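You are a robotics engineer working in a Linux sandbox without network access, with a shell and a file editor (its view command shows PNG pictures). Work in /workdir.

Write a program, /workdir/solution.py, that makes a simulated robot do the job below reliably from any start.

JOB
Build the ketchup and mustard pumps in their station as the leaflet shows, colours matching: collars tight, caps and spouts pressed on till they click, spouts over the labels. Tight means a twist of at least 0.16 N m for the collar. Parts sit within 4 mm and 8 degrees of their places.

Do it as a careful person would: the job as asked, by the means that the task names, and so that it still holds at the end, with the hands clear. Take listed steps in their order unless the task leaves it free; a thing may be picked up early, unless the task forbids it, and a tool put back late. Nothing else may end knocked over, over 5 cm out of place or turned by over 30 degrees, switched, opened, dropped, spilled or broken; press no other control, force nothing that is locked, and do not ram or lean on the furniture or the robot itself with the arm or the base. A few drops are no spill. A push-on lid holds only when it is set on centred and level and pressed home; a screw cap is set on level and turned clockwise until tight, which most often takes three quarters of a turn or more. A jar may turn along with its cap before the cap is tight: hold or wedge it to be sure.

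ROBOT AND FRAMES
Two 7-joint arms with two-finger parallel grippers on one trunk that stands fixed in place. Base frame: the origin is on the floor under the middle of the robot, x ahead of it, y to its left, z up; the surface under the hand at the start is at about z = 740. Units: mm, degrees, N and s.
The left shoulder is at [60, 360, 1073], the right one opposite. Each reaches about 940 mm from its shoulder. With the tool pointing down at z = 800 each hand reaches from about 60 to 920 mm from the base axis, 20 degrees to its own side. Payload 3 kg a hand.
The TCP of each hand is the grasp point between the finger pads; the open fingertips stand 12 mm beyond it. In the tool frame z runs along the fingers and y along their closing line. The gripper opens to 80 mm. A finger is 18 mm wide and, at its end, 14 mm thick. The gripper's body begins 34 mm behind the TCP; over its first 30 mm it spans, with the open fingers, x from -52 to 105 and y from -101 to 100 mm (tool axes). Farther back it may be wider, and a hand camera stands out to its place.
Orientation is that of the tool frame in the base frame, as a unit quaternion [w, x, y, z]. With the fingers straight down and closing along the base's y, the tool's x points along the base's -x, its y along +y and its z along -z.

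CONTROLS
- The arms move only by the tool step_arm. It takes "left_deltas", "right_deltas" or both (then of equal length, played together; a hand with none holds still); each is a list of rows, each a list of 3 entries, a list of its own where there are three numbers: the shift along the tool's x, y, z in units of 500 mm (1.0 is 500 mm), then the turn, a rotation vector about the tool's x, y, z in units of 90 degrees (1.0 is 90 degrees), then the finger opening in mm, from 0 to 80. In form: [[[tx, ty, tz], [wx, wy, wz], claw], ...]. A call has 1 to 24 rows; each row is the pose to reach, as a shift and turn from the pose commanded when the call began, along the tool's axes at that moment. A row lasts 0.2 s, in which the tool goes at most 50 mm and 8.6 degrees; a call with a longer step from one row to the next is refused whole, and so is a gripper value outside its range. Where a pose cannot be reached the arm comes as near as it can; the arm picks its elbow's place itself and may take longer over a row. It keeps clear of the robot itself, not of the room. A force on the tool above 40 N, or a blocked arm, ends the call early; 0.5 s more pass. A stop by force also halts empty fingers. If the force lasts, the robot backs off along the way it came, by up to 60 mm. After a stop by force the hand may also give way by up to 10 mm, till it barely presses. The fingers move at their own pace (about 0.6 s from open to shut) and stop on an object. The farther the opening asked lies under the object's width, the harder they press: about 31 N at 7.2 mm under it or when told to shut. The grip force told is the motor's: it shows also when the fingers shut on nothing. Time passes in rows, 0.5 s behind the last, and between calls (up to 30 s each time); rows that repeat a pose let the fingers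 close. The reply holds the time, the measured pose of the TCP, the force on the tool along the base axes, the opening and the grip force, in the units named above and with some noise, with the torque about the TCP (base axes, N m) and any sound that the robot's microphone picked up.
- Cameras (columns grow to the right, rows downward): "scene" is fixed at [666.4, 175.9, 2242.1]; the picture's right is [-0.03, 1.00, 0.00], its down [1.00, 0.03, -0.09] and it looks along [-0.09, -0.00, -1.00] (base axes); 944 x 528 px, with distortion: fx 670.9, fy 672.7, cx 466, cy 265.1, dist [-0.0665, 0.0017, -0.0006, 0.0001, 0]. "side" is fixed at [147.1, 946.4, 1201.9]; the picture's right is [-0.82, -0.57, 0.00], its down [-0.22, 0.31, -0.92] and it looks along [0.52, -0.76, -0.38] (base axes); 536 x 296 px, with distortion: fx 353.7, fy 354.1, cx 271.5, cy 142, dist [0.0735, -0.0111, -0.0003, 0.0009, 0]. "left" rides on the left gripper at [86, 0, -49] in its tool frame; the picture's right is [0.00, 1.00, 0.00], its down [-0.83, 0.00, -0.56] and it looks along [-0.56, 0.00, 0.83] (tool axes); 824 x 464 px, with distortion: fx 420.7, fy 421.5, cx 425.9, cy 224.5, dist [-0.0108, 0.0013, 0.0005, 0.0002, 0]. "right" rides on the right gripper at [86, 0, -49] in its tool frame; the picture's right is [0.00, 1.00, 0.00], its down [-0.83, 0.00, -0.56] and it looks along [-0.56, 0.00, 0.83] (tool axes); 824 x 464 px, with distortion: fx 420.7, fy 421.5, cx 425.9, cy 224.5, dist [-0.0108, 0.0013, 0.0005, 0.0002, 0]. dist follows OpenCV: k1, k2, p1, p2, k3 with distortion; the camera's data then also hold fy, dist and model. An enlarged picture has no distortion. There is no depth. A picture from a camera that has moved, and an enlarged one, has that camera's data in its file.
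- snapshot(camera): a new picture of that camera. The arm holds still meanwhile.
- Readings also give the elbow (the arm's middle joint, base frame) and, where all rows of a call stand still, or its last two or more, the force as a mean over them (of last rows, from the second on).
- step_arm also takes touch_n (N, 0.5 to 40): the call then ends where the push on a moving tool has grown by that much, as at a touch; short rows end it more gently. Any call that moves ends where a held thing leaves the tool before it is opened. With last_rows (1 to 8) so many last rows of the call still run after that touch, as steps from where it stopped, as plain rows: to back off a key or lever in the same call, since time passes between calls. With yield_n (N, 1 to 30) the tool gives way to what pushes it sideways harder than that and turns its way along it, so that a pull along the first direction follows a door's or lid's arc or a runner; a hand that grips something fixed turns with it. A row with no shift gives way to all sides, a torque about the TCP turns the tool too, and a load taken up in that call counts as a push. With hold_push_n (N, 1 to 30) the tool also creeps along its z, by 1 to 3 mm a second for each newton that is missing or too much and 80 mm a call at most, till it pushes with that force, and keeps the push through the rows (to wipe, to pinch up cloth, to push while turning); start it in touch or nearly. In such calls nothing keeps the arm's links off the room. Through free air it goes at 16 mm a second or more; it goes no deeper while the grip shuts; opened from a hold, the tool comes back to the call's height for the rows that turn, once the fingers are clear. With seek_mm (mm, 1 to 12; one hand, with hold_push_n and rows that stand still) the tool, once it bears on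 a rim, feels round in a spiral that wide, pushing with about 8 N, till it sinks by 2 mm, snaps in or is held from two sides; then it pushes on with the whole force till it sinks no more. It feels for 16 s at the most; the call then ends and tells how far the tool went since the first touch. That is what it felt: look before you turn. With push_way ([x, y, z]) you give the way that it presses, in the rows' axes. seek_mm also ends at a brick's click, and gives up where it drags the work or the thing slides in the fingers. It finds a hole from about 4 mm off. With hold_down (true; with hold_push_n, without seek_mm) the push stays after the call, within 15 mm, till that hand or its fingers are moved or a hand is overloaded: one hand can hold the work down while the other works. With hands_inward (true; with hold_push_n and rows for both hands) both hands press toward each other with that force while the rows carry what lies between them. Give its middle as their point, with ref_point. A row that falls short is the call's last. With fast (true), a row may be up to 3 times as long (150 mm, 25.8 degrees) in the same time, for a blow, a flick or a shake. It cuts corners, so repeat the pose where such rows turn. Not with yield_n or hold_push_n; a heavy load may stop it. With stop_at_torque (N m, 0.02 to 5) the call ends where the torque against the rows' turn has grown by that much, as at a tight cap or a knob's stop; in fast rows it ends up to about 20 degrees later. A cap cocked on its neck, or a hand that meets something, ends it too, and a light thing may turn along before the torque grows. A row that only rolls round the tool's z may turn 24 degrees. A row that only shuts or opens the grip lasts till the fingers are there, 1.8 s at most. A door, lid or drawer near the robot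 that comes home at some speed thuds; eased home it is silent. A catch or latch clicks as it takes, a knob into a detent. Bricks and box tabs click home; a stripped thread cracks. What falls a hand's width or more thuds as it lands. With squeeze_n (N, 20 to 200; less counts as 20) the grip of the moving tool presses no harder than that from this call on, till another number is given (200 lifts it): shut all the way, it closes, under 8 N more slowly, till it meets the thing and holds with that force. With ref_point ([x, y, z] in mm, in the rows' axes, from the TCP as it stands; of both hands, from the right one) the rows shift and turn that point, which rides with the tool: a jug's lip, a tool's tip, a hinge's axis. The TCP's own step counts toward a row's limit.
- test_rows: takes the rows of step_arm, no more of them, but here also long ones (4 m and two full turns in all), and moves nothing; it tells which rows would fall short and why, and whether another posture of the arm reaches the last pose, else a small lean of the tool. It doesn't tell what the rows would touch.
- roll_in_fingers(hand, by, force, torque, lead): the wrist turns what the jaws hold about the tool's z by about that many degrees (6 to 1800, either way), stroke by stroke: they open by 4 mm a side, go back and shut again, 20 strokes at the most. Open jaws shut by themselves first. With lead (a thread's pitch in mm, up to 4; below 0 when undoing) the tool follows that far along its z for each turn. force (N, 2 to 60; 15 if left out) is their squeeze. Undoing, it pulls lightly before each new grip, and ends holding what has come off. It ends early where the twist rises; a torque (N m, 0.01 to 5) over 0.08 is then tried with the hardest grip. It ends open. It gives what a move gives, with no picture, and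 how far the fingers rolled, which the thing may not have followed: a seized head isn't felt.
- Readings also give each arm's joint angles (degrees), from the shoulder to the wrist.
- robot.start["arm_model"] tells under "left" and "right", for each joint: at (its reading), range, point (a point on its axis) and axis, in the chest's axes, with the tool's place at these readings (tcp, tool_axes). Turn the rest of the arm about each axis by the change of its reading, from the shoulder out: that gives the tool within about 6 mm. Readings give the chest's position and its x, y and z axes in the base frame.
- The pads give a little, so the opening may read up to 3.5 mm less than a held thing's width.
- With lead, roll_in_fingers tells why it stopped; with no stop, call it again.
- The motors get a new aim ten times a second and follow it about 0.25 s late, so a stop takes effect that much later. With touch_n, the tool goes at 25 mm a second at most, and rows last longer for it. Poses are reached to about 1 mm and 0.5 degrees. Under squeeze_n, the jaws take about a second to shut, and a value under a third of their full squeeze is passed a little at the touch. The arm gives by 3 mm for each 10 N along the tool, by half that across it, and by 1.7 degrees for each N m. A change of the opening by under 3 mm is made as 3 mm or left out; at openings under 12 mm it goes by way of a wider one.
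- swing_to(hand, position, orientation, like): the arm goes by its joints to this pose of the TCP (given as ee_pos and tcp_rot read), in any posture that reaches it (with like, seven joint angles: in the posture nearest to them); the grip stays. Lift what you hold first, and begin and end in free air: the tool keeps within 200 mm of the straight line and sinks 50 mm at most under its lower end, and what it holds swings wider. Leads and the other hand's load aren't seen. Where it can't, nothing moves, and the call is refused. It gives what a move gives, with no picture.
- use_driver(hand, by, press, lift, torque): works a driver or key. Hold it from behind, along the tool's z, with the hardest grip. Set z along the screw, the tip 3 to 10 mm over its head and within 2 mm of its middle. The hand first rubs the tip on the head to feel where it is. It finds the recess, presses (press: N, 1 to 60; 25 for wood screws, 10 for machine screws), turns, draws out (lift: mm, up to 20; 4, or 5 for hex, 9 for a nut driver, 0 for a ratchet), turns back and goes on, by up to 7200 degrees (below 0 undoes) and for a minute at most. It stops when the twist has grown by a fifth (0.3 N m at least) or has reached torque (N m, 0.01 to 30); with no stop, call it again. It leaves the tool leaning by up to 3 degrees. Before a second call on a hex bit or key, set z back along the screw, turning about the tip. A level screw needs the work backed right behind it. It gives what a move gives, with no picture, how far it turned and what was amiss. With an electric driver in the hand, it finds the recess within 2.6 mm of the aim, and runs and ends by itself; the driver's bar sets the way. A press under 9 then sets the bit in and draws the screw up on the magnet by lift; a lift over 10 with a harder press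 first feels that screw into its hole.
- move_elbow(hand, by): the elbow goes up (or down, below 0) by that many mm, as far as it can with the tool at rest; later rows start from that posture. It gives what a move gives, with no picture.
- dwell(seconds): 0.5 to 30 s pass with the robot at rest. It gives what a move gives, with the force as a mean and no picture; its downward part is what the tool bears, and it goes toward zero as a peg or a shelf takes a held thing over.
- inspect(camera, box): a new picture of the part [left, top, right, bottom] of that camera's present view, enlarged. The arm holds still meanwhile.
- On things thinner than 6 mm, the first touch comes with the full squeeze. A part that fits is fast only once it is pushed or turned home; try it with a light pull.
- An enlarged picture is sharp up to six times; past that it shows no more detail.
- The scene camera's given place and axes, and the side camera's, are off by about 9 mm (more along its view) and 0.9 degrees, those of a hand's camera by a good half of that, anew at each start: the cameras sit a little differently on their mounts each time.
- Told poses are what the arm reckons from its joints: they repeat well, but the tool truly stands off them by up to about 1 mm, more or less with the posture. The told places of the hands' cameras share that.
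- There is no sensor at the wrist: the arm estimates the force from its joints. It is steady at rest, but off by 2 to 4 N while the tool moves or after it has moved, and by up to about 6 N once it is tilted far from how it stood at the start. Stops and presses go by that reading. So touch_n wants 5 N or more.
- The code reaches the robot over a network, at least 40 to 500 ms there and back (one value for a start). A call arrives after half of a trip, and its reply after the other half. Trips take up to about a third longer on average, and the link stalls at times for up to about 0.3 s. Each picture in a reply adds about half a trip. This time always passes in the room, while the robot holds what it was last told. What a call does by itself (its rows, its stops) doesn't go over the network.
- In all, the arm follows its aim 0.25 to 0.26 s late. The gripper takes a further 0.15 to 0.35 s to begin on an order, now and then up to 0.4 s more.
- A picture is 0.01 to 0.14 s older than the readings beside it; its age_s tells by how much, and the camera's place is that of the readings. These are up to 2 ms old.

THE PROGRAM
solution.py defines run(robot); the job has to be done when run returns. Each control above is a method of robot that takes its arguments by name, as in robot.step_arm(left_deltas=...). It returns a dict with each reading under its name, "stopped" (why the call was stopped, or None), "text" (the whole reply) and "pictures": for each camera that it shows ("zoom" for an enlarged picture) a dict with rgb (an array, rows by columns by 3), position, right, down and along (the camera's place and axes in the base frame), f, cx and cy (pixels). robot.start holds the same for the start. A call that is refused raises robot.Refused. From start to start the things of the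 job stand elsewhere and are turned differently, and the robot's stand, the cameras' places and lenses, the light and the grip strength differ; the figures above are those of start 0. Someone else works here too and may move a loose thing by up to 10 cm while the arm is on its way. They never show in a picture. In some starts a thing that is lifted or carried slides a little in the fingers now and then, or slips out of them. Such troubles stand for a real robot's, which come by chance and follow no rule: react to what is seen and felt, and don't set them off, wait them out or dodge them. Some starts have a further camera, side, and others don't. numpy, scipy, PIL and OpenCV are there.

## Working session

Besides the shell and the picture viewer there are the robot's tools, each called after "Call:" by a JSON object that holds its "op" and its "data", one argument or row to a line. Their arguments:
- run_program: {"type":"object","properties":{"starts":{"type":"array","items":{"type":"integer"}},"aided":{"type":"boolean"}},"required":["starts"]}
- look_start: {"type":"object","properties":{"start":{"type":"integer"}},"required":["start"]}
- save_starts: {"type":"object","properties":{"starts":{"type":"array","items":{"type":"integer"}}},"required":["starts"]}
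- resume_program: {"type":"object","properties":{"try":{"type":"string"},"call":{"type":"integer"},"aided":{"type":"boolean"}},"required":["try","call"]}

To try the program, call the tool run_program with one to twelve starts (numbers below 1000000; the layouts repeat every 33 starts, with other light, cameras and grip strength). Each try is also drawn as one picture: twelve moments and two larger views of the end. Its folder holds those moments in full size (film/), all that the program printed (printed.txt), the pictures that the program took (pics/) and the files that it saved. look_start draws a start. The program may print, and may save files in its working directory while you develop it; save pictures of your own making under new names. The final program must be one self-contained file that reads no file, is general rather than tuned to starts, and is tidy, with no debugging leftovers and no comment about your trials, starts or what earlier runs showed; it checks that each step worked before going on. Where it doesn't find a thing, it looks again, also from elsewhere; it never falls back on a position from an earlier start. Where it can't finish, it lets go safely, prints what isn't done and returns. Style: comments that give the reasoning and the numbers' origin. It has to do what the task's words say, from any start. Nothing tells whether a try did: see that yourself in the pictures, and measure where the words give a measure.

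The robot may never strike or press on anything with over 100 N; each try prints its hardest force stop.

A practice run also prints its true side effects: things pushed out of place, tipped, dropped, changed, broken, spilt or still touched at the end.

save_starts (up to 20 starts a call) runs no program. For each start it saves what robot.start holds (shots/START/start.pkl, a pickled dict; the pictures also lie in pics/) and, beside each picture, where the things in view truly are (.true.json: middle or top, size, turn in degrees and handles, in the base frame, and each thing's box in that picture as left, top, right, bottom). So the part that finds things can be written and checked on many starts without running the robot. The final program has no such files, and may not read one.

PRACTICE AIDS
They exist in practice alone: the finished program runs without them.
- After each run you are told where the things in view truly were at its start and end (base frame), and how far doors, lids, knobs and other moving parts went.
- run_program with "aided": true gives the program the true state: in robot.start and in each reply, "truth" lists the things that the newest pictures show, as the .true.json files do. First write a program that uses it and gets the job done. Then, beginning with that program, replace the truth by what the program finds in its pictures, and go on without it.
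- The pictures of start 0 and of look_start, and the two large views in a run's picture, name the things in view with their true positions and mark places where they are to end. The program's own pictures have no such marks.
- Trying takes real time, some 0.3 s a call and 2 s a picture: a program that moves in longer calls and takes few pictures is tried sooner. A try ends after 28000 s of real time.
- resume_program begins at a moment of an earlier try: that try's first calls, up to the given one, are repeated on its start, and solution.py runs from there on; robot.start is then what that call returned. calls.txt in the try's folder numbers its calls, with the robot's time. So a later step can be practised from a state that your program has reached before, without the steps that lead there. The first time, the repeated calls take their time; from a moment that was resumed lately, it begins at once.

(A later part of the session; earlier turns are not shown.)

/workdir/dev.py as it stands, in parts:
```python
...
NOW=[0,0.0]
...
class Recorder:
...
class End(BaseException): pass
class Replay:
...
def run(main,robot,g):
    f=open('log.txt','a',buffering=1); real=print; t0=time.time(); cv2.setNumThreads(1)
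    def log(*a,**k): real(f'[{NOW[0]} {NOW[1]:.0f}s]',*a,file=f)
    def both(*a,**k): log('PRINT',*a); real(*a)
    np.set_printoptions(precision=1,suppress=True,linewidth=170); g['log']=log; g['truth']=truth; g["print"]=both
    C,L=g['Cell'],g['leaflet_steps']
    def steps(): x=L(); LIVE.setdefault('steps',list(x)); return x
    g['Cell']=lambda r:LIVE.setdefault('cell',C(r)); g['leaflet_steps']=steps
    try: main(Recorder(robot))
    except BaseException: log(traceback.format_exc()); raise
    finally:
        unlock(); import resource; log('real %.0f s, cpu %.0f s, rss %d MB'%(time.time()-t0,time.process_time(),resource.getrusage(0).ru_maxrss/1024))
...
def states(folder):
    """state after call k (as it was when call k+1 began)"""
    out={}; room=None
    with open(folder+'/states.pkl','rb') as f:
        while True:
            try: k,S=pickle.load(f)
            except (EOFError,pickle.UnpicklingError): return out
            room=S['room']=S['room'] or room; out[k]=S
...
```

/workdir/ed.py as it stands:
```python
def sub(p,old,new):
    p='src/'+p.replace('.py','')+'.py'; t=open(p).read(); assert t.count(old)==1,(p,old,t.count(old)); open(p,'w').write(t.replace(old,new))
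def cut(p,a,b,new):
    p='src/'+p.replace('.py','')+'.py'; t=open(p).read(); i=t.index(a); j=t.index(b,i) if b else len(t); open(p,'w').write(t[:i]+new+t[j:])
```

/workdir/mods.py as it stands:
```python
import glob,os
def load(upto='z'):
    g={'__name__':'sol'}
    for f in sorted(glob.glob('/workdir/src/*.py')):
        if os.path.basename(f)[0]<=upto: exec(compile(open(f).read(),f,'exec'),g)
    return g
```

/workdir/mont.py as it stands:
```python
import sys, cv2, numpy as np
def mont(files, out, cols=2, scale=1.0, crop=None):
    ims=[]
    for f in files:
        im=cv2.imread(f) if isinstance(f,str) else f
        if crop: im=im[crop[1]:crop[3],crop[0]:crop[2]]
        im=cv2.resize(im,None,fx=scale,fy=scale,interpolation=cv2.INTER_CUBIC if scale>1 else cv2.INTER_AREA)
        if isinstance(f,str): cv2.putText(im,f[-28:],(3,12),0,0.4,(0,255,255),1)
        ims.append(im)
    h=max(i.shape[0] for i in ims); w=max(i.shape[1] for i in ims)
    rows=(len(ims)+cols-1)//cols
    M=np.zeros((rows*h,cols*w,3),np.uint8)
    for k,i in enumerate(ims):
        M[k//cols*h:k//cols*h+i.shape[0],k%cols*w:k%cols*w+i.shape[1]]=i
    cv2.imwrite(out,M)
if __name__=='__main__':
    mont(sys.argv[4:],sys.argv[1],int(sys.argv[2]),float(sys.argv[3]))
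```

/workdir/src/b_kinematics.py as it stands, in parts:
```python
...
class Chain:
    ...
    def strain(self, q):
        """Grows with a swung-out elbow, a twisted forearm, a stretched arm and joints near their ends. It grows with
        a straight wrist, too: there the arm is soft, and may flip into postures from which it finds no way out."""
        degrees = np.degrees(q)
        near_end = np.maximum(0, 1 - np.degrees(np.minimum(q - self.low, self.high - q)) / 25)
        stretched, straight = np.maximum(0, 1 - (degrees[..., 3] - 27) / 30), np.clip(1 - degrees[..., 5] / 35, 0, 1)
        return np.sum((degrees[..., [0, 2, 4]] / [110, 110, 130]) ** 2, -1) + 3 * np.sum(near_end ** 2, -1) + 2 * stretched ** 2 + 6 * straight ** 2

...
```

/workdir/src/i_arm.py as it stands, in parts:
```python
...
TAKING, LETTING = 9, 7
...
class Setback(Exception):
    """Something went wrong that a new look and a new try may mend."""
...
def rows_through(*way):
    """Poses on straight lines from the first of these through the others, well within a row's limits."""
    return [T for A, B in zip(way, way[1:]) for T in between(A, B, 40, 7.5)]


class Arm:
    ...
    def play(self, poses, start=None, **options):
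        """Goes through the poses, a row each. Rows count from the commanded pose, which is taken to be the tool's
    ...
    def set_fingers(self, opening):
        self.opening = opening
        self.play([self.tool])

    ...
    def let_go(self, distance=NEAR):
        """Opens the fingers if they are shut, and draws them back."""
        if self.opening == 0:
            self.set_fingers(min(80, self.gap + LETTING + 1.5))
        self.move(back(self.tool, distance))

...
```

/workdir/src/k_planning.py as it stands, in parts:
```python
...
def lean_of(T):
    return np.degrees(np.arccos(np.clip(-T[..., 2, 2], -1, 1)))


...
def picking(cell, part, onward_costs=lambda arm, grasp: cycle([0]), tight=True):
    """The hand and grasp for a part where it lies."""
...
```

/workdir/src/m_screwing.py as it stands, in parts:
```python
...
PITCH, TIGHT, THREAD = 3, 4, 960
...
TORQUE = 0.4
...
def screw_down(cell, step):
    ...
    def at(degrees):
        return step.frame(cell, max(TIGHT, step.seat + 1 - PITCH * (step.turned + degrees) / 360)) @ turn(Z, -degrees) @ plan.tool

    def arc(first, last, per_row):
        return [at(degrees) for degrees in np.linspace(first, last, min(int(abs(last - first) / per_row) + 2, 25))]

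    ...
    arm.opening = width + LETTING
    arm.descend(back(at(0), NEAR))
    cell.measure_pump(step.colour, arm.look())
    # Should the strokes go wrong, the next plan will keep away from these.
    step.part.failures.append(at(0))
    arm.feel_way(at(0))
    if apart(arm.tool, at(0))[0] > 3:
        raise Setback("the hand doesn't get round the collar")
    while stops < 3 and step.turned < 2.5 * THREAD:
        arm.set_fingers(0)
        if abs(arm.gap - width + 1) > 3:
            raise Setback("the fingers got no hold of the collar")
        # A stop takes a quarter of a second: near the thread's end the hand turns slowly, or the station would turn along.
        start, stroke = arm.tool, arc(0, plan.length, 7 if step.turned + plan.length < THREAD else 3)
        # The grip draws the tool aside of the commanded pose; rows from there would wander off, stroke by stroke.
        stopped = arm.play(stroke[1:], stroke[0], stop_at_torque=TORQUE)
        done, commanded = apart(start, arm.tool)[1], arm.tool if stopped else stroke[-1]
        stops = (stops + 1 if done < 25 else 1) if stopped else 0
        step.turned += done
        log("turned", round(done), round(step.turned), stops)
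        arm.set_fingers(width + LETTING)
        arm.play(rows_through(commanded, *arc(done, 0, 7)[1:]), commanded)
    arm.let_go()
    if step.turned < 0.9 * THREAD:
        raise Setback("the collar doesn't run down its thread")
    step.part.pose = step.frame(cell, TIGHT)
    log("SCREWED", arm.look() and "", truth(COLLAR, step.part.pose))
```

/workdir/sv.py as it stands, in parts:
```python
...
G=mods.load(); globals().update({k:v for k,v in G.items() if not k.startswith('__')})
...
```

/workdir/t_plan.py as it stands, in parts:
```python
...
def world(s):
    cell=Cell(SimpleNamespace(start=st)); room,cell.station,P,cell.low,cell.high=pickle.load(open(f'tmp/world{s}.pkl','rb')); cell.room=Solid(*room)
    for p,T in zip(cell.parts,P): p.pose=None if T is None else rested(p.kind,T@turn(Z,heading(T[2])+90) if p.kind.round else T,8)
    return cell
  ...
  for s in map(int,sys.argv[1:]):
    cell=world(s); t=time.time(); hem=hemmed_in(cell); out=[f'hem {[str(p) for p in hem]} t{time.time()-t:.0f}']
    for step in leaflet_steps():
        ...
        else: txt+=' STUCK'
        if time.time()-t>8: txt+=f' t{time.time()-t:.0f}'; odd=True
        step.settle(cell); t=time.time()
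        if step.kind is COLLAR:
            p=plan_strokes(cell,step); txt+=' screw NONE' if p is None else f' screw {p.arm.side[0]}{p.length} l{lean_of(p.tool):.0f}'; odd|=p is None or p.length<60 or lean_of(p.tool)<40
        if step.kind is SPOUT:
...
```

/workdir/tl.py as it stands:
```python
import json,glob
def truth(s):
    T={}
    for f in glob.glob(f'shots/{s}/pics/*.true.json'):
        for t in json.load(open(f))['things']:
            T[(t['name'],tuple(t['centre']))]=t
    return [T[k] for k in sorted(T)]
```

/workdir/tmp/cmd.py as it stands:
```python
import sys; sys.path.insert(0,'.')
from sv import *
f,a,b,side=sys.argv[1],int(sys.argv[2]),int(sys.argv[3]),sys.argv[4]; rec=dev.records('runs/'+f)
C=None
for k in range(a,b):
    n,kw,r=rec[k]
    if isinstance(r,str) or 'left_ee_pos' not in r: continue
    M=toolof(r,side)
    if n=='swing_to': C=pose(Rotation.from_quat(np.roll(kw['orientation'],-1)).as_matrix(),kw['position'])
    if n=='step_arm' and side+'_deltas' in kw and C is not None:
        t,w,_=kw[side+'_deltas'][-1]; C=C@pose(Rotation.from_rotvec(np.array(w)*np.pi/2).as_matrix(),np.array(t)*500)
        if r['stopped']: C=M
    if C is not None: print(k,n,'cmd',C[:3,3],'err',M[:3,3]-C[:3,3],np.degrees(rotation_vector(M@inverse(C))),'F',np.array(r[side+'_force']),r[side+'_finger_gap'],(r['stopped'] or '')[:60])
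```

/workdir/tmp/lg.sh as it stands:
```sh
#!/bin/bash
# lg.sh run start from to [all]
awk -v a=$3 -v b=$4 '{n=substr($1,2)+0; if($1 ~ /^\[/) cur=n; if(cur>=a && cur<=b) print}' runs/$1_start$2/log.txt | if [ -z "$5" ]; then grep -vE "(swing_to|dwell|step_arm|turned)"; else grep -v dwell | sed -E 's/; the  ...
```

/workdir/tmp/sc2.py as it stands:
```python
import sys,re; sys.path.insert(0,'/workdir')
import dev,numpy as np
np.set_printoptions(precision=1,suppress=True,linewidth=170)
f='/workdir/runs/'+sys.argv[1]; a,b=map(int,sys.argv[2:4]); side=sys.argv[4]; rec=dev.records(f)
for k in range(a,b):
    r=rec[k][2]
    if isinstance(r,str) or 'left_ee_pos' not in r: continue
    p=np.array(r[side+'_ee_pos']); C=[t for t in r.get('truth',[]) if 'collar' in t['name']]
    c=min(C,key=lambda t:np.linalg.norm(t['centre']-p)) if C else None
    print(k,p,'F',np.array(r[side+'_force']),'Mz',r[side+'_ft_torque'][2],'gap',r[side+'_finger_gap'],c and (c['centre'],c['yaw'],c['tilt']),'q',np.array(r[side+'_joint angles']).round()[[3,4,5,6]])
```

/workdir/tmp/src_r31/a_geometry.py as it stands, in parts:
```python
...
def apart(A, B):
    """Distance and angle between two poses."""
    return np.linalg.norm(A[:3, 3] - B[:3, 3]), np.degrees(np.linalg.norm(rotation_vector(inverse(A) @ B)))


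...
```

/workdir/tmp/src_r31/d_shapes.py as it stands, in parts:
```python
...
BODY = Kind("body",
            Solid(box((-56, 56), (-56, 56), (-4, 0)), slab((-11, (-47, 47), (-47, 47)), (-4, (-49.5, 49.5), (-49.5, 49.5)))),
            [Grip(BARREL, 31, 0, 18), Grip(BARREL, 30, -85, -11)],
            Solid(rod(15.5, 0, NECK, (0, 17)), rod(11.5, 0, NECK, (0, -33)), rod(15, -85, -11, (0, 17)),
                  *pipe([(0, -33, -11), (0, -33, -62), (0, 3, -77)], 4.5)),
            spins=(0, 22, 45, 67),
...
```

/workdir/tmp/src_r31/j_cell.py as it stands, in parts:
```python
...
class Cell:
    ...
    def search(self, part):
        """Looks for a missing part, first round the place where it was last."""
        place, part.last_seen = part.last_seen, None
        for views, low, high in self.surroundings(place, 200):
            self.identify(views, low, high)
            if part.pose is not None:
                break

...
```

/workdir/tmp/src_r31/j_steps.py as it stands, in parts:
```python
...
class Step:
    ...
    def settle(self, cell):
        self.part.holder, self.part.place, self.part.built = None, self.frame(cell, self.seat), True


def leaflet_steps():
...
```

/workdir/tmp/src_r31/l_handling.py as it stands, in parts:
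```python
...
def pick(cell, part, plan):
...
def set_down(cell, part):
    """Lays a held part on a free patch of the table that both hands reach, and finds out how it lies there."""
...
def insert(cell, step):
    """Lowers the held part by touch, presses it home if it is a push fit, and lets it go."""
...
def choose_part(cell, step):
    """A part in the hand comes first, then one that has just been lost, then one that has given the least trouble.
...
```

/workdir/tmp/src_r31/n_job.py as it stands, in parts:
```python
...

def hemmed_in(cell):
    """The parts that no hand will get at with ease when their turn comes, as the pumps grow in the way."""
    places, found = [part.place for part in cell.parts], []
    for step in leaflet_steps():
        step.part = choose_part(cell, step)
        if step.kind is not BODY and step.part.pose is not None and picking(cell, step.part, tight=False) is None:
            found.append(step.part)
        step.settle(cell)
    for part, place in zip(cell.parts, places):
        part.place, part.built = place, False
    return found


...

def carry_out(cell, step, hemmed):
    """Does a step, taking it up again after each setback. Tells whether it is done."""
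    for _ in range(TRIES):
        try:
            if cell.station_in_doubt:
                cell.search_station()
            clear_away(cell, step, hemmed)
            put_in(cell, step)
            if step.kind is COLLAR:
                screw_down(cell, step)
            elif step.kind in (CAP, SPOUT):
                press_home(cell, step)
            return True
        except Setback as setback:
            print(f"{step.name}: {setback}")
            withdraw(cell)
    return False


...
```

```bash
cd /workdir && python - <<'E'
from ed import *
cut('m_screwing','    while stops < 3','    arm.let_go()\n','''    # The grip draws the tool aside of the commanded pose; rows that counted from there would wander off, stroke by stroke.
    commanded = arm.tool
    while stops < 3 and step.turned < 2.5 * THREAD:
        arm.set_fingers(0)
        if abs(arm.gap - width + 1) > 3:
            raise Setback("the fingers got no hold of the collar")
        # A stop takes a quarter of a second: near the thread's end the hand turns slowly, or the station would turn along.
        start, stroke = arm.tool, arc(0, plan.length, 7 if step.turned + plan.length < THREAD else 3)
        stopped = arm.play(stroke, commanded, stop_at_torque=TORQUE)
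        done, commanded = apart(start, arm.tool)[1], arm.tool if stopped else stroke[-1]
        stops = (stops + 1 if done < 25 else 1) if stopped else 0
        step.turned += done
        log("turned", round(done), round(step.turned), stops)
        arm.set_fingers(width + LETTING)
        arm.play(rows_through(commanded, *arc(done, 0, 7)), commanded)
        commanded = at(0)
''')
sub('m_screwing','''+ 2, 25))]''','''+ 2, 25))[1:]]''')
cut('n_job','def hemmed_in','def carry_out','''def blocker(cell, part):
    """A small loose part without which a hand could get at this one, if there is any."""
    loose = [other for other in cell.parts if other is not part and other.kind is not BODY and other.pose is not None]
    for other in sorted(loose, key=lambda other: np.linalg.norm(other.middle - part.middle))[:3]:
        place, other.place = other.place, None
        plan, other.place = picking(cell, part), place
        if plan:
            return other
    return None


def hemmed_in(cell):
    """The parts that no hand will get at with ease when their turn comes, as the pumps grow in the way; ahead of
    them, those that block them now."""
    places, found = [part.place for part in cell.parts], []
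    for step in leaflet_steps():
        step.part = choose_part(cell, step)
        if step.kind is not BODY and step.part.pose is not None:
            plan = picking(cell, step.part, tight=False)
            found.append((step.part, plan.cost if plan else np.inf))
        step.settle(cell)
    for part, place in zip(cell.parts, places):
        part.place, part.built = place, False
    hemmed = []
    for part, later in found:
        if later > 3:
            plan = picking(cell, part)
            log("hemmed", part, part.middle, round(later, 1), plan and round(plan.cost, 1))
            if plan is None:
                hemmed = [blocker(cell, part), *hemmed, part]
            elif later > plan.cost + 1:
                hemmed.append(part)
    return list(dict.fromkeys(filter(None, hemmed)))


def clear_away(cell, step, hemmed):
    """Lays the hemmed-in parts on free patches, as soon as they can be got at. What a setback has left of
    that, in a hand or astray, comes first."""
    for part in [part for part in cell.parts if part not in hemmed] + hemmed:
        if part is step.part or part.built:
            continue
        if part in hemmed and part.pose is not None and (plan := picking(cell, part)):
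            hemmed.remove(part)
            pick(cell, part, plan)
        if part.holder:
            set_down(cell, part)
        elif part.last_seen is not None:
            cell.search(part)


''')
E
cat > tmp/mkworld.py <<'E'
import sys; sys.path.insert(0,'.')
from sv import *
import re,os,glob
for f in glob.glob(f'runs/{sys.argv[1]}_start*'):
    s=int(f.split('start')[1])%33
    if os.path.exists(f'tmp/world{s}.pkl'): continue
    k=int(re.search(r'\[(\d+) \d+s\] PICK',open(f+'/log.txt').read())[1]); S=dev.states(f)[k]
    pickle.dump((S['room'],S['station'],[p[0] for p in S['parts']],S['low'],S['high']),open(f'tmp/world{s}.pkl','wb')); print(s)
E
python tmp/mkworld.py 031
python - <<'E'
t=open('t_plan.py').read()
t=t.replace("cell=world(s); t=time.time(); hem=hemmed_in(cell); out=[f'hem {[str(p) for p in hem]} t{time.time()-t:.0f}']","cell=world(s); t=time.time(); out=[]; G['log']=lambda *a:out.append(' '.join(map(str,a[1:]))); hem=hemmed_in(cell); out+=[f'hem {[str(p) for p in hem]} t{time.time()-t:.0f}']")
t=t.replace("odd|=p is None or p.length<60 or lean_of(p.tool)<40","odd|=p is None or p.length<60").replace("time.time()-t>8","time.time()-t>15")
open('t_plan.py','w').write(t)
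E
(python t_plan.py 15 4 7 13 > tmp/p1.txt 2>&1 &) ; timeout 570 python t_plan.py 8 9 23 18 > tmp/p2.txt 2>&1; cat tmp/p1.txt tmp/p2.txt
```

```text
18
15
15 steel ball [860.6  95.  747. ] inf None | hem ['steel spring', 'steel ball'] t15 | CLEAR steel spring before red pump's body l>down[ 526. -238.]c2.2 | CLEAR steel ball before red pump's body l>down[526. 212.]c3.1
4 steel ball [791.1 -86.7 747. ] inf 0.8 | hem ['steel ball'] t5 | CLEAR steel ball before red pump's body r>down[524. 276.]c2.4 | bod r56>15 c2.6 | cap l15>15 c2.6
7 steel spring [806.2  13.  776.2] inf 0.9 | hem ['steel spring'] t6 | CLEAR steel spring before red pump's body l>down[522.  32.]c1.7 | bod r31>H>0 c7.2
13 hem [] t2 | plu r9>H>0 c6.3
8 steel ball [752.7 410.1 755. ] inf 4.6 | yellow collar [861.7  99.6 749.4] inf 0.7 | hem ['steel ball', 'yellow collar'] t34 | CLEAR steel ball before red pump's body l!>down[ 572. -140.]c0.9 | CLEAR yellow collar before red pump's body l>down[ 632. -140.]c3.1 | bod l15>75 c5.4 t17 | spo l8>down[ 572. -170.]c2.0 r23>H>0 c6.3 t22 press l0 [ 0.  0. 21.]
9 red spout [761.5 210.4 757. ] inf None | hem ['red spout'] t187 | CLEAR red spout before yellow pump's body l!>down[ 552. -228.]c3.1 | bod r26>H>0 c6.8
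```

```bash
cd /workdir && python - <<'E'
from ed import *
sub('n_job','plan, other.place = picking(cell, part), place','plan, other.place = picking(cell, part, tight=False), place')
E
(time python t_plan.py 18 1 2 3 5 > tmp/p1.txt 2>&1 &) ; time timeout 570 python t_plan.py 23 12 14 > tmp/p2.txt 2>&1; cat tmp/p1.txt tmp/p2.txt
```

```text
18 hem [] t8 | bod r45>45 c2.9
1 hem [] t2 | bod l3>H>15 c6.5 | spr l32>75 c3.8
2 hem [] t1 | bod r16>down[572. -16.]c3.1 l26>0 c0.8 t19 | bal l12>0 c2.5 | spr l46>45 c2.6 | col l0>0 c0.9 screw r40 l45 | bal r36>down[572.  14.]c0.3 l0>0 c0.9 | spo l9>down[572. -16.]c0.3 r15>H>0 c6.8 t22 press l0 [ 0.  0. 21.]
23 hem [] t4 | bod r13>60 c4.4 | col r0>0 c1.3 screw r40 l45 | col r16>15 c1.1 screw r40 l45 t15 | spo l8>H>15 c6.1 press r15 [-0.  -3.4 43.7]
12 steel spring [818.8  -4.5 775. ] inf 1.2 | hem ['steel spring'] t4 | CLEAR steel spring before red pump's body r>down[526. 130.]c2.5 | bod l15>H>15 c6.5
14 steel spring [872.1 168.9 775. ] inf 0.5 | red cap [782.6 295.9 758.8] inf 1.2 | hem ['steel spring', 'red cap'] t6 | CLEAR steel spring before red pump's body l>down[572. -16.]c0.9 | CLEAR red cap before red pump's body l>down[ 602. -196.]c2.0 | spo l6>down[572.  14.]c0.5 r6>H>0 c6.3 t24 press l0 [ 0.  0. 21.] | spo r27>H>0 c7.5 press l0 [ 0.  0. 21.]
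real	4m0.216s
user	3m55.049s
sys	0m1.740s
```

```bash
cd /workdir && W=200 tmp/lg.sh 031 8 79 215 | grep -vE "found (red|yellow)"; echo; W=200 tmp/lg.sh 031 23 555 700; echo; W=200 tmp/lg.sh 031 4 215 247 all | head -22
```

```text
[80 96s] found steel spring [520.8 498.4 749.6] [99.9 -1.   3.8] 0.62 ERR [ 1.8  0.4 -1.4] tilt 88/90
[80 96s] found steel spring [ 572.  -335.5  774.9] [-1.6  2.8 99.9] 0.61 ERR [ 0.  -0.5 -0.1] tilt 2/0
[80 96s] found steel ball [707.3 -26.5 755. ] [  0.   0. 100.] 0.65 ERR [0.3 0.5 0. ] tilt 0/0
[80 96s] found steel ball [783.7 407.7 755. ] [  0.   0. 100.] 0.62 ERR [-0.3 -0.3  0. ] tilt 0/0
[80 96s] found steel ball [751.9 409.4 755. ] [  0.   0. 100.] 0.61 ERR [-0.1 -0.6  0. ] tilt 0/0
[80 96s] found steel ball [610.4 -39.1 755. ] [  0.   0. 100.] 0.61 ERR [1.4 0.9 0. ] tilt 0/0
[80 96s] PICK yellow collar left cost 0.7 lean 15 rel 15 [-1.9 -0.5 16.2] 42 0.8
[85 139s] confirm yellow collar [862.2  99.5 739.1] 0.85 moved [0.2 0.1 1. ] ERR [-0.2 -0.6  0.9] tilt 0/0
[87 144s] SETDOWN yellow collar [ 604.  -140.   769.3] 1.3
[113 189s] PICK red body left cost 4.4 lean 29 rel 75 [ 2.9 22.  16.3] 31 0.8
[118 229s] confirm red body [601.5 302.7 796.2] 0.78 moved [ 0.4 -0.1 -0.1] ERR [ 2.4 -0.2 -1.4] tilt 80/79 yaw -12/-11.0
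[126 245s] spin 0.76 [-1.5  0.1 -3. ] ERR [-4.9 -1.  -2. ] tilt 0/4 yaw 154/151.0
[126 245s] carried red body ERR [ 3.1  1.  -3.5] tilt 0/4 yaw 151/151.0
[129 252s] excess -4.0
[133 255s] PLACED red body   ERR [-1.3  0.5  0.5] tilt 0/0 yaw 153/153.0
[135 256s] pump red [705.9 150.1 840. ] 0.68 moved [ 2.2  1.6 -0. ] 0.3 ERR [0.9 2.1 0.5] tilt 0/0 yaw 153/153.0
[135 256s] PICK yellow body right cost 1.0 lean 0 rel 0 [ 0.  17.  16.5] 31 0.8
[141 290s] confirm yellow body [ 770.2 -194.5  839.3] 0.85 moved [0.2 0.1 0.3] ERR [-0.5 -0.3  1.2] tilt 0/0 yaw -90/-90.0
[148 303s] spin 0.79 [ 0.  -0.1  0.1] ERR [ 1.6  0.8 -1.3] tilt 0/0 yaw 153/153.0
[148 303s] carried yellow body ERR [-1.   1.4  1.3] tilt 0/0 yaw 153/153.0
[151 310s] excess -1.6
[155 313s] PLACED yellow body   ERR [0.8 1.2 0.5] tilt 0/0 yaw 153/153.0
[157 315s] pump yellow [586.5 208.5 839. ] 0.88 moved [-1.3 -0.7 -1. ] 0.0 ERR [-0.5  0.6 -0.5] tilt 0/0 yaw 153/153.0
[157 315s] PRINT red pump's barrel ball: no hand gets at the steel ball
[177 376s] found steel ball [752.  409.6 755. ] [  0.   0. 100.] 0.56 ERR [ 0.  -0.4  0. ] tilt 0/0
[177 376s] PRINT red pump's barrel ball: no hand gets at the steel ball
[177 376s] PICK steel ball left cost 1.2 lean 12 rel 12 [ 3.8 -0.   8.5] 14 0.8
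[181 406s] confirm steel ball hidden ERR [-0.4 -0.  -0.1] tilt 0/0
[184 411s] SETDOWN steel ball [ 574.  -230.   762.3] 1.5
[211 452s] found steel ball [ 578.5 -234.2  755. ] [  0.   0. 100.] 0.59 ERR [ 0.5 -0.2  0. ] tilt 0/9

[558 975s] PICK red spout left cost 6.1 lean 7 rel 120 [0.  0.  9.8] 30 0.8
[563 992s] confirm red spout [648.  336.7 768.9] 0.84 moved [-0.6  0.1 -0. ] ERR [-0.1  1.2  1.2] tilt 113/111 yaw 142/143.0
[565 996s] HANDOVER red spout rel 15 [-0.  -3.4 48.2]
[573 1015s] held red spout 0.72 change [-1.8  0.1 -2. ] [0.4 1.1 0.3] before ERR [0.5 0.9 1.7] tilt 59/58 yaw 120/121.0 after ERR [-1.   1.  -0.7] tilt 58/58 yaw 120/121.0
[573 1015s] PRINT red pump's spout: the red spout lies otherwise than it seemed from afar
[573 1015s] SETDOWN red spout [572.   68.  760.1] 0.7
[600 1062s] found red spout [581.2  69.3 761.2] [-92.3  -0.6 -38.6] 0.83 ERR [-0.1  0.7 -0.8] tilt 113/111 yaw -179/-177.0
[600 1062s] PRINT red pump's spout: the red spout has to be taken anew
[600 1062s] PICK red spout left cost 6.2 lean 8 rel 105 [0.  0.  9.8] 30 0.8
[604 1077s] confirm red spout [580.8  68.9 761.8] 0.88 moved [-0.4  0.3  0.2] ERR [-0.6 -0.5  0.3] tilt 113/111 yaw -178/-177.0
[606 1081s] HANDOVER red spout rel 15 [-0.  -3.4 43.7]
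[614 1099s] held red spout 0.8 change [ 1.  -0.2 -0.7] [-0.4 -1.2 -1.5] before ERR [-1.4 -1.   0.5] tilt 51/49 yaw 118/117.0 after ERR [ 0.2 -0.9 -0.7] tilt 49/49 yaw 118/117.0
[623 1122s] pump red [806.8 -76.5 838.8] 0.75 moved [ 0.8  0.1 -0.1] 1.5 ERR [-0.2  0.5 -0.7] tilt 0/0 yaw 169/168.0
[623 1122s] carried red spout ERR [0.7 0.3 0.9] tilt 0/1 yaw 167/167.0
[626 1127s] excess 2.7
[630 1131s] PLACED red spout   ERR [-1.5 -2.2 -1.1] tilt 0/6 yaw 169/168.0
[632 1132s] spout 0.79 [ 0.  -0.1 -0.5] ERR [-1.1 -2.4 -1.2] tilt 0/6 yaw 168/168.0
[632 1132s] PICK red spout right cost 1.3 lean 15 rel 15 [-0.  -3.4 43.7] 10 0.8
[637 1146s] pump red [806.6 -76.5 838.7] 0.77 moved [-0.3 -0.  -0.2] 0.0 ERR [-0.4  0.5 -0.8] tilt 0/0 yaw 169/168.0
[646 1159s] PLACED red spout heard: snap  ERR [-0.8 -1.2 -2.3] tilt 0/0 yaw 169/170.0
[648 1160s] spout 0.77 [-0.7 -0.   1.3] ERR [-1.3 -1.  -1. ] tilt 1/0 yaw 170/170.0
[648 1160s] PICK yellow spout right cost 6.5 lean 18 rel 105 [5.8 0.  2.5] 30 0.8
[653 1176s] confirm yellow spout [ 631.3 -451.4  765.1] 0.8 moved [-0.2 -0.2  0.2] ERR [-0.6  0.5  0.1] tilt 96/96 yaw -106/-107.0
[655 1181s] HANDOVER yellow spout rel 15 [ 1.7  2.9 25.7]
[663 1198s] held yellow spout 0.79 change [-1.  -0.7  1.4] [0.2 1.7 0.2] before ERR [-0.4 -0.  -0.2] tilt 49/48 yaw -116/-114.0 after ERR [-1.2 -0.7  0.7] tilt 47/48 yaw -115/-114.0
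[672 1219s] pump yellow [677.5 -49.5 838.4] 0.87 moved [0.5 0.7 0.2] 0.1 ERR [-0.5  1.5 -1.1] tilt 0/0 yaw 168/168.0
[672 1219s] carried yellow spout ERR [-0.6 -0.3  0.7] tilt 0/2 yaw 169/170.0
[675 1223s] excess 2.5
[679 1226s] PLACED yellow spout   ERR [ 1.2 -2.2 -2.6] tilt 0/6 yaw 168/170.0
[681 1228s] spout 0.62 [3.8 0.4 1.5] ERR [-0.6 -0.9 -4.6] tilt 4/6 yaw 170/170.0
[681 1228s] PICK yellow spout right cost 1.0 lean 4 rel 0 [ 0.  0. 21.] 30 0.8
[687 1246s] pump yellow [676.7 -50.9 838.3] 0.75 moved [-0.8 -1.4 -0.1] 0.2 ERR [-0.3  0.1 -1.2] tilt 0/0 yaw 168/168.0
[696 1258s] PLACED yellow spout heard: snap  ERR [-1.4 -2.6 -2.7] tilt 0/0 yaw 168/169.0
[698 1260s] spout 0.78 [-1.2  0.   0.6] ERR [-1.7 -1.8 -0.6] tilt 1/0 yaw 169/169.0
[700 1265s] PRINT Both pumps are built.
[700 1265s] real 2513 s, cpu 202 s, rss 296 MB

[215 457s] PLACED red plunger   ERR [ 0.8 -0.   0.3] tilt 0/0
[215 457s] PICK red cap right cost 6.7 lean 7 rel 10 [-4.8 -5.5 13.8] 36 -2
[216 479s] right [ 626.4   51.6 1039.8] F [ 0.4  0.4 -0.8] M [-10.  10.  16.] gap 17.2 
[217 484s] right swing_to [ 663.7    0.7 1039.6] F [-0.6  1.1 -1. ] M [-9. 13.  4.] gap 17.2 
[218 487s] right [740.7  44.  811.7] F [-0.5  0.6 -1.7] M [0. 2. 8.] gap 45.2 
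[220 488s] confirm red cap [734.5  52.1 741.9] 0.83 moved [ 1.1 -0.1  1.1] ERR [ 1.  -0.1 -1.8] tilt 10/0
[221 492s] right [739.9  50.5 757.4] F [-0.8  1.  -0.6] M [-16.  -2.  18.] gap 45.2 
[222 494s] right [740.   50.4 757.4] F [-1.2  0.9 -1. ] M [-6.  8. 30.] gap 34.3 
[222 494s] SETDOWN red cap [526.  276.  765.8] 3.0
[223 501s] right [ 660.6    6.4 1040.2] F [-0.3  0.5 -2.9] M [-9.  4. 12.] gap 34.3 
[224 507s] right swing_to [ 474.7  205.4 1038.7] F [ 1.4  1.1 -2.6] M [-16.   8.  16.] gap 34.3 
[225 510s] right [526.2 276.7 792.9] F [-0.9 -0.6 -1.6] M [-1. -6.  3.] gap 25.4 
[225 510s] PRINT yellow pump's plunger: the red cap slipped out of the right hand
[226 512s] right [525.6 274.8 790.9] F [-1.1  0.1 -2.1] M [-1.  8.  4.] gap 34.7 
[227 513s] right [525.8 275.  870.6] F [ 0.9  1.4 -1.8] M [-16.  23.   2.] gap 34.7 
[228 516s] right [ 473.8  204.8 1040.4] F [-0.2  1.8 -1.2] M [-8.  2. 22.] gap 34.7 
[229 520s] right swing_to [ 340.8 -400.  1119.4] F [ 0.6  1.8 -2.2] M [-28.  25.   9.] gap 34.7 
[230 524s] left swing_to [ 494.6  132.7 1039.9] F [-1.5  0.2  0.3] M [-13. -25. -19.] gap 30.0 
[233 528s] left swing_to [ 388.9  238.9 1041. ] F [-0.3 -0.2 -0.1] M [  0. -12.   4.] gap 30.0 
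[236 532s] left swing_to [ 427.8  382.2 1040. ] F [-2.6 -0.4  0.2] M [-20. -47.  11.] gap 30.0 
[239 537s] left swing_to [ 572.1  421.1 1039.8] F [-1.  -0.5 -0.4] M [-25. -23.  -4.] gap 30.0 
[242 540s] left swing_to [ 677.9  315.7 1039.9] F [-0.7  1.   0.6] M [-52. -11.  -7.] gap 30.0 
```

```bash
cd /workdir && sed -n 55,79p dev.py; cat build.py
```

```text
    out=[]
    with open(folder+'/rec.pkl','rb') as f:
        while True:
            try: out.append(pickle.load(f))
            except (EOFError,pickle.UnpicklingError): return out
class End(BaseException): pass
class Replay:
    class Refused(Exception): pass
    def __init__(s,folder,upto=10**9): s.rec=records(folder); s.start=unpack(s.rec[0][2]); s.k=0; s.upto=upto; NOW[:]=0,0.0
    def __getattr__(s,name):
        def call(**kw):
            s.k+=1
            if s.k>=min(len(s.rec),s.upto): raise End('end of record')
            n,k,r=s.rec[s.k]; NOW[0]=s.k
            if n!=name: raise End(f'diverged at {s.k}: {name} instead of {n}')
            if isinstance(r,str): raise s.Refused(r)
            NOW[1]=r.get('time',NOW[1]); return unpack(r)
        return call
def run(main,robot,g):
    f=open('log.txt','a',buffering=1); real=print; t0=time.time(); cv2.setNumThreads(1)
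    def log(*a,**k): real(f'[{NOW[0]} {NOW[1]:.0f}s]',*a,file=f)
    def both(*a,**k): log('PRINT',*a); real(*a)
    np.set_printoptions(precision=1,suppress=True,linewidth=170); g['log']=log; g['truth']=truth; g["print"]=both
    C,L=g['Cell'],g['leaflet_steps']
    def steps(): x=L(); LIVE.setdefault('steps',list(x)); return x
"""build.py [dev|final] [main file]: joins src/*.py into solution.py"""
import glob,sys,re
mode=sys.argv[1]
text='\n\n'.join(open(f).read() for f in sorted(glob.glob('/workdir/src/*.py')))
if mode=='dev':
    if len(sys.argv)>2: text+='\n\n'+open(sys.argv[2]).read()
    text+="\n\n_run = run\n\n\ndef run(robot):\n    import sys\n    sys.path.insert(0, '/workdir')\n    import dev\n    dev.run(_run, robot, globals())\n"
else:
    text=re.sub(r'^ *log\(.*\n','',text,flags=re.M); assert 'log(' not in text.replace('np.log(','')
compile(text,'solution.py','exec'); open('/workdir/solution.py','w').write(text); print(len(text.splitlines()),'lines')
```

```bash
cd /workdir && python - <<'E'
t=open('dev.py').read()
t=t.replace("    def both(*a,**k): log('PRINT',*a); real(*a)\n","    said=[]\n    def both(*a,**k):\n        log('PRINT',*a); real(*a); said.append(str(a))\n        if sum('nowhere' in x for x in said)>=2 or NOW[1]>2300: raise End('cut short in dev')\n")
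t=t.replace("    try: main(Recorder(robot))\n","    try: main(Recorder(robot))\n    except End as e: real(e)\n")
open('dev.py','w').write(t)
E
python build.py dev && rm -rf tmp/src_r32 && cp -r src tmp/src_r32 && python -c "import solution"; df -h /workdir | tail -1; du -sh runs
```

```text
2203 lines
/dev/vda        252G  6.8G   75G   9% /
5.1G	runs
```

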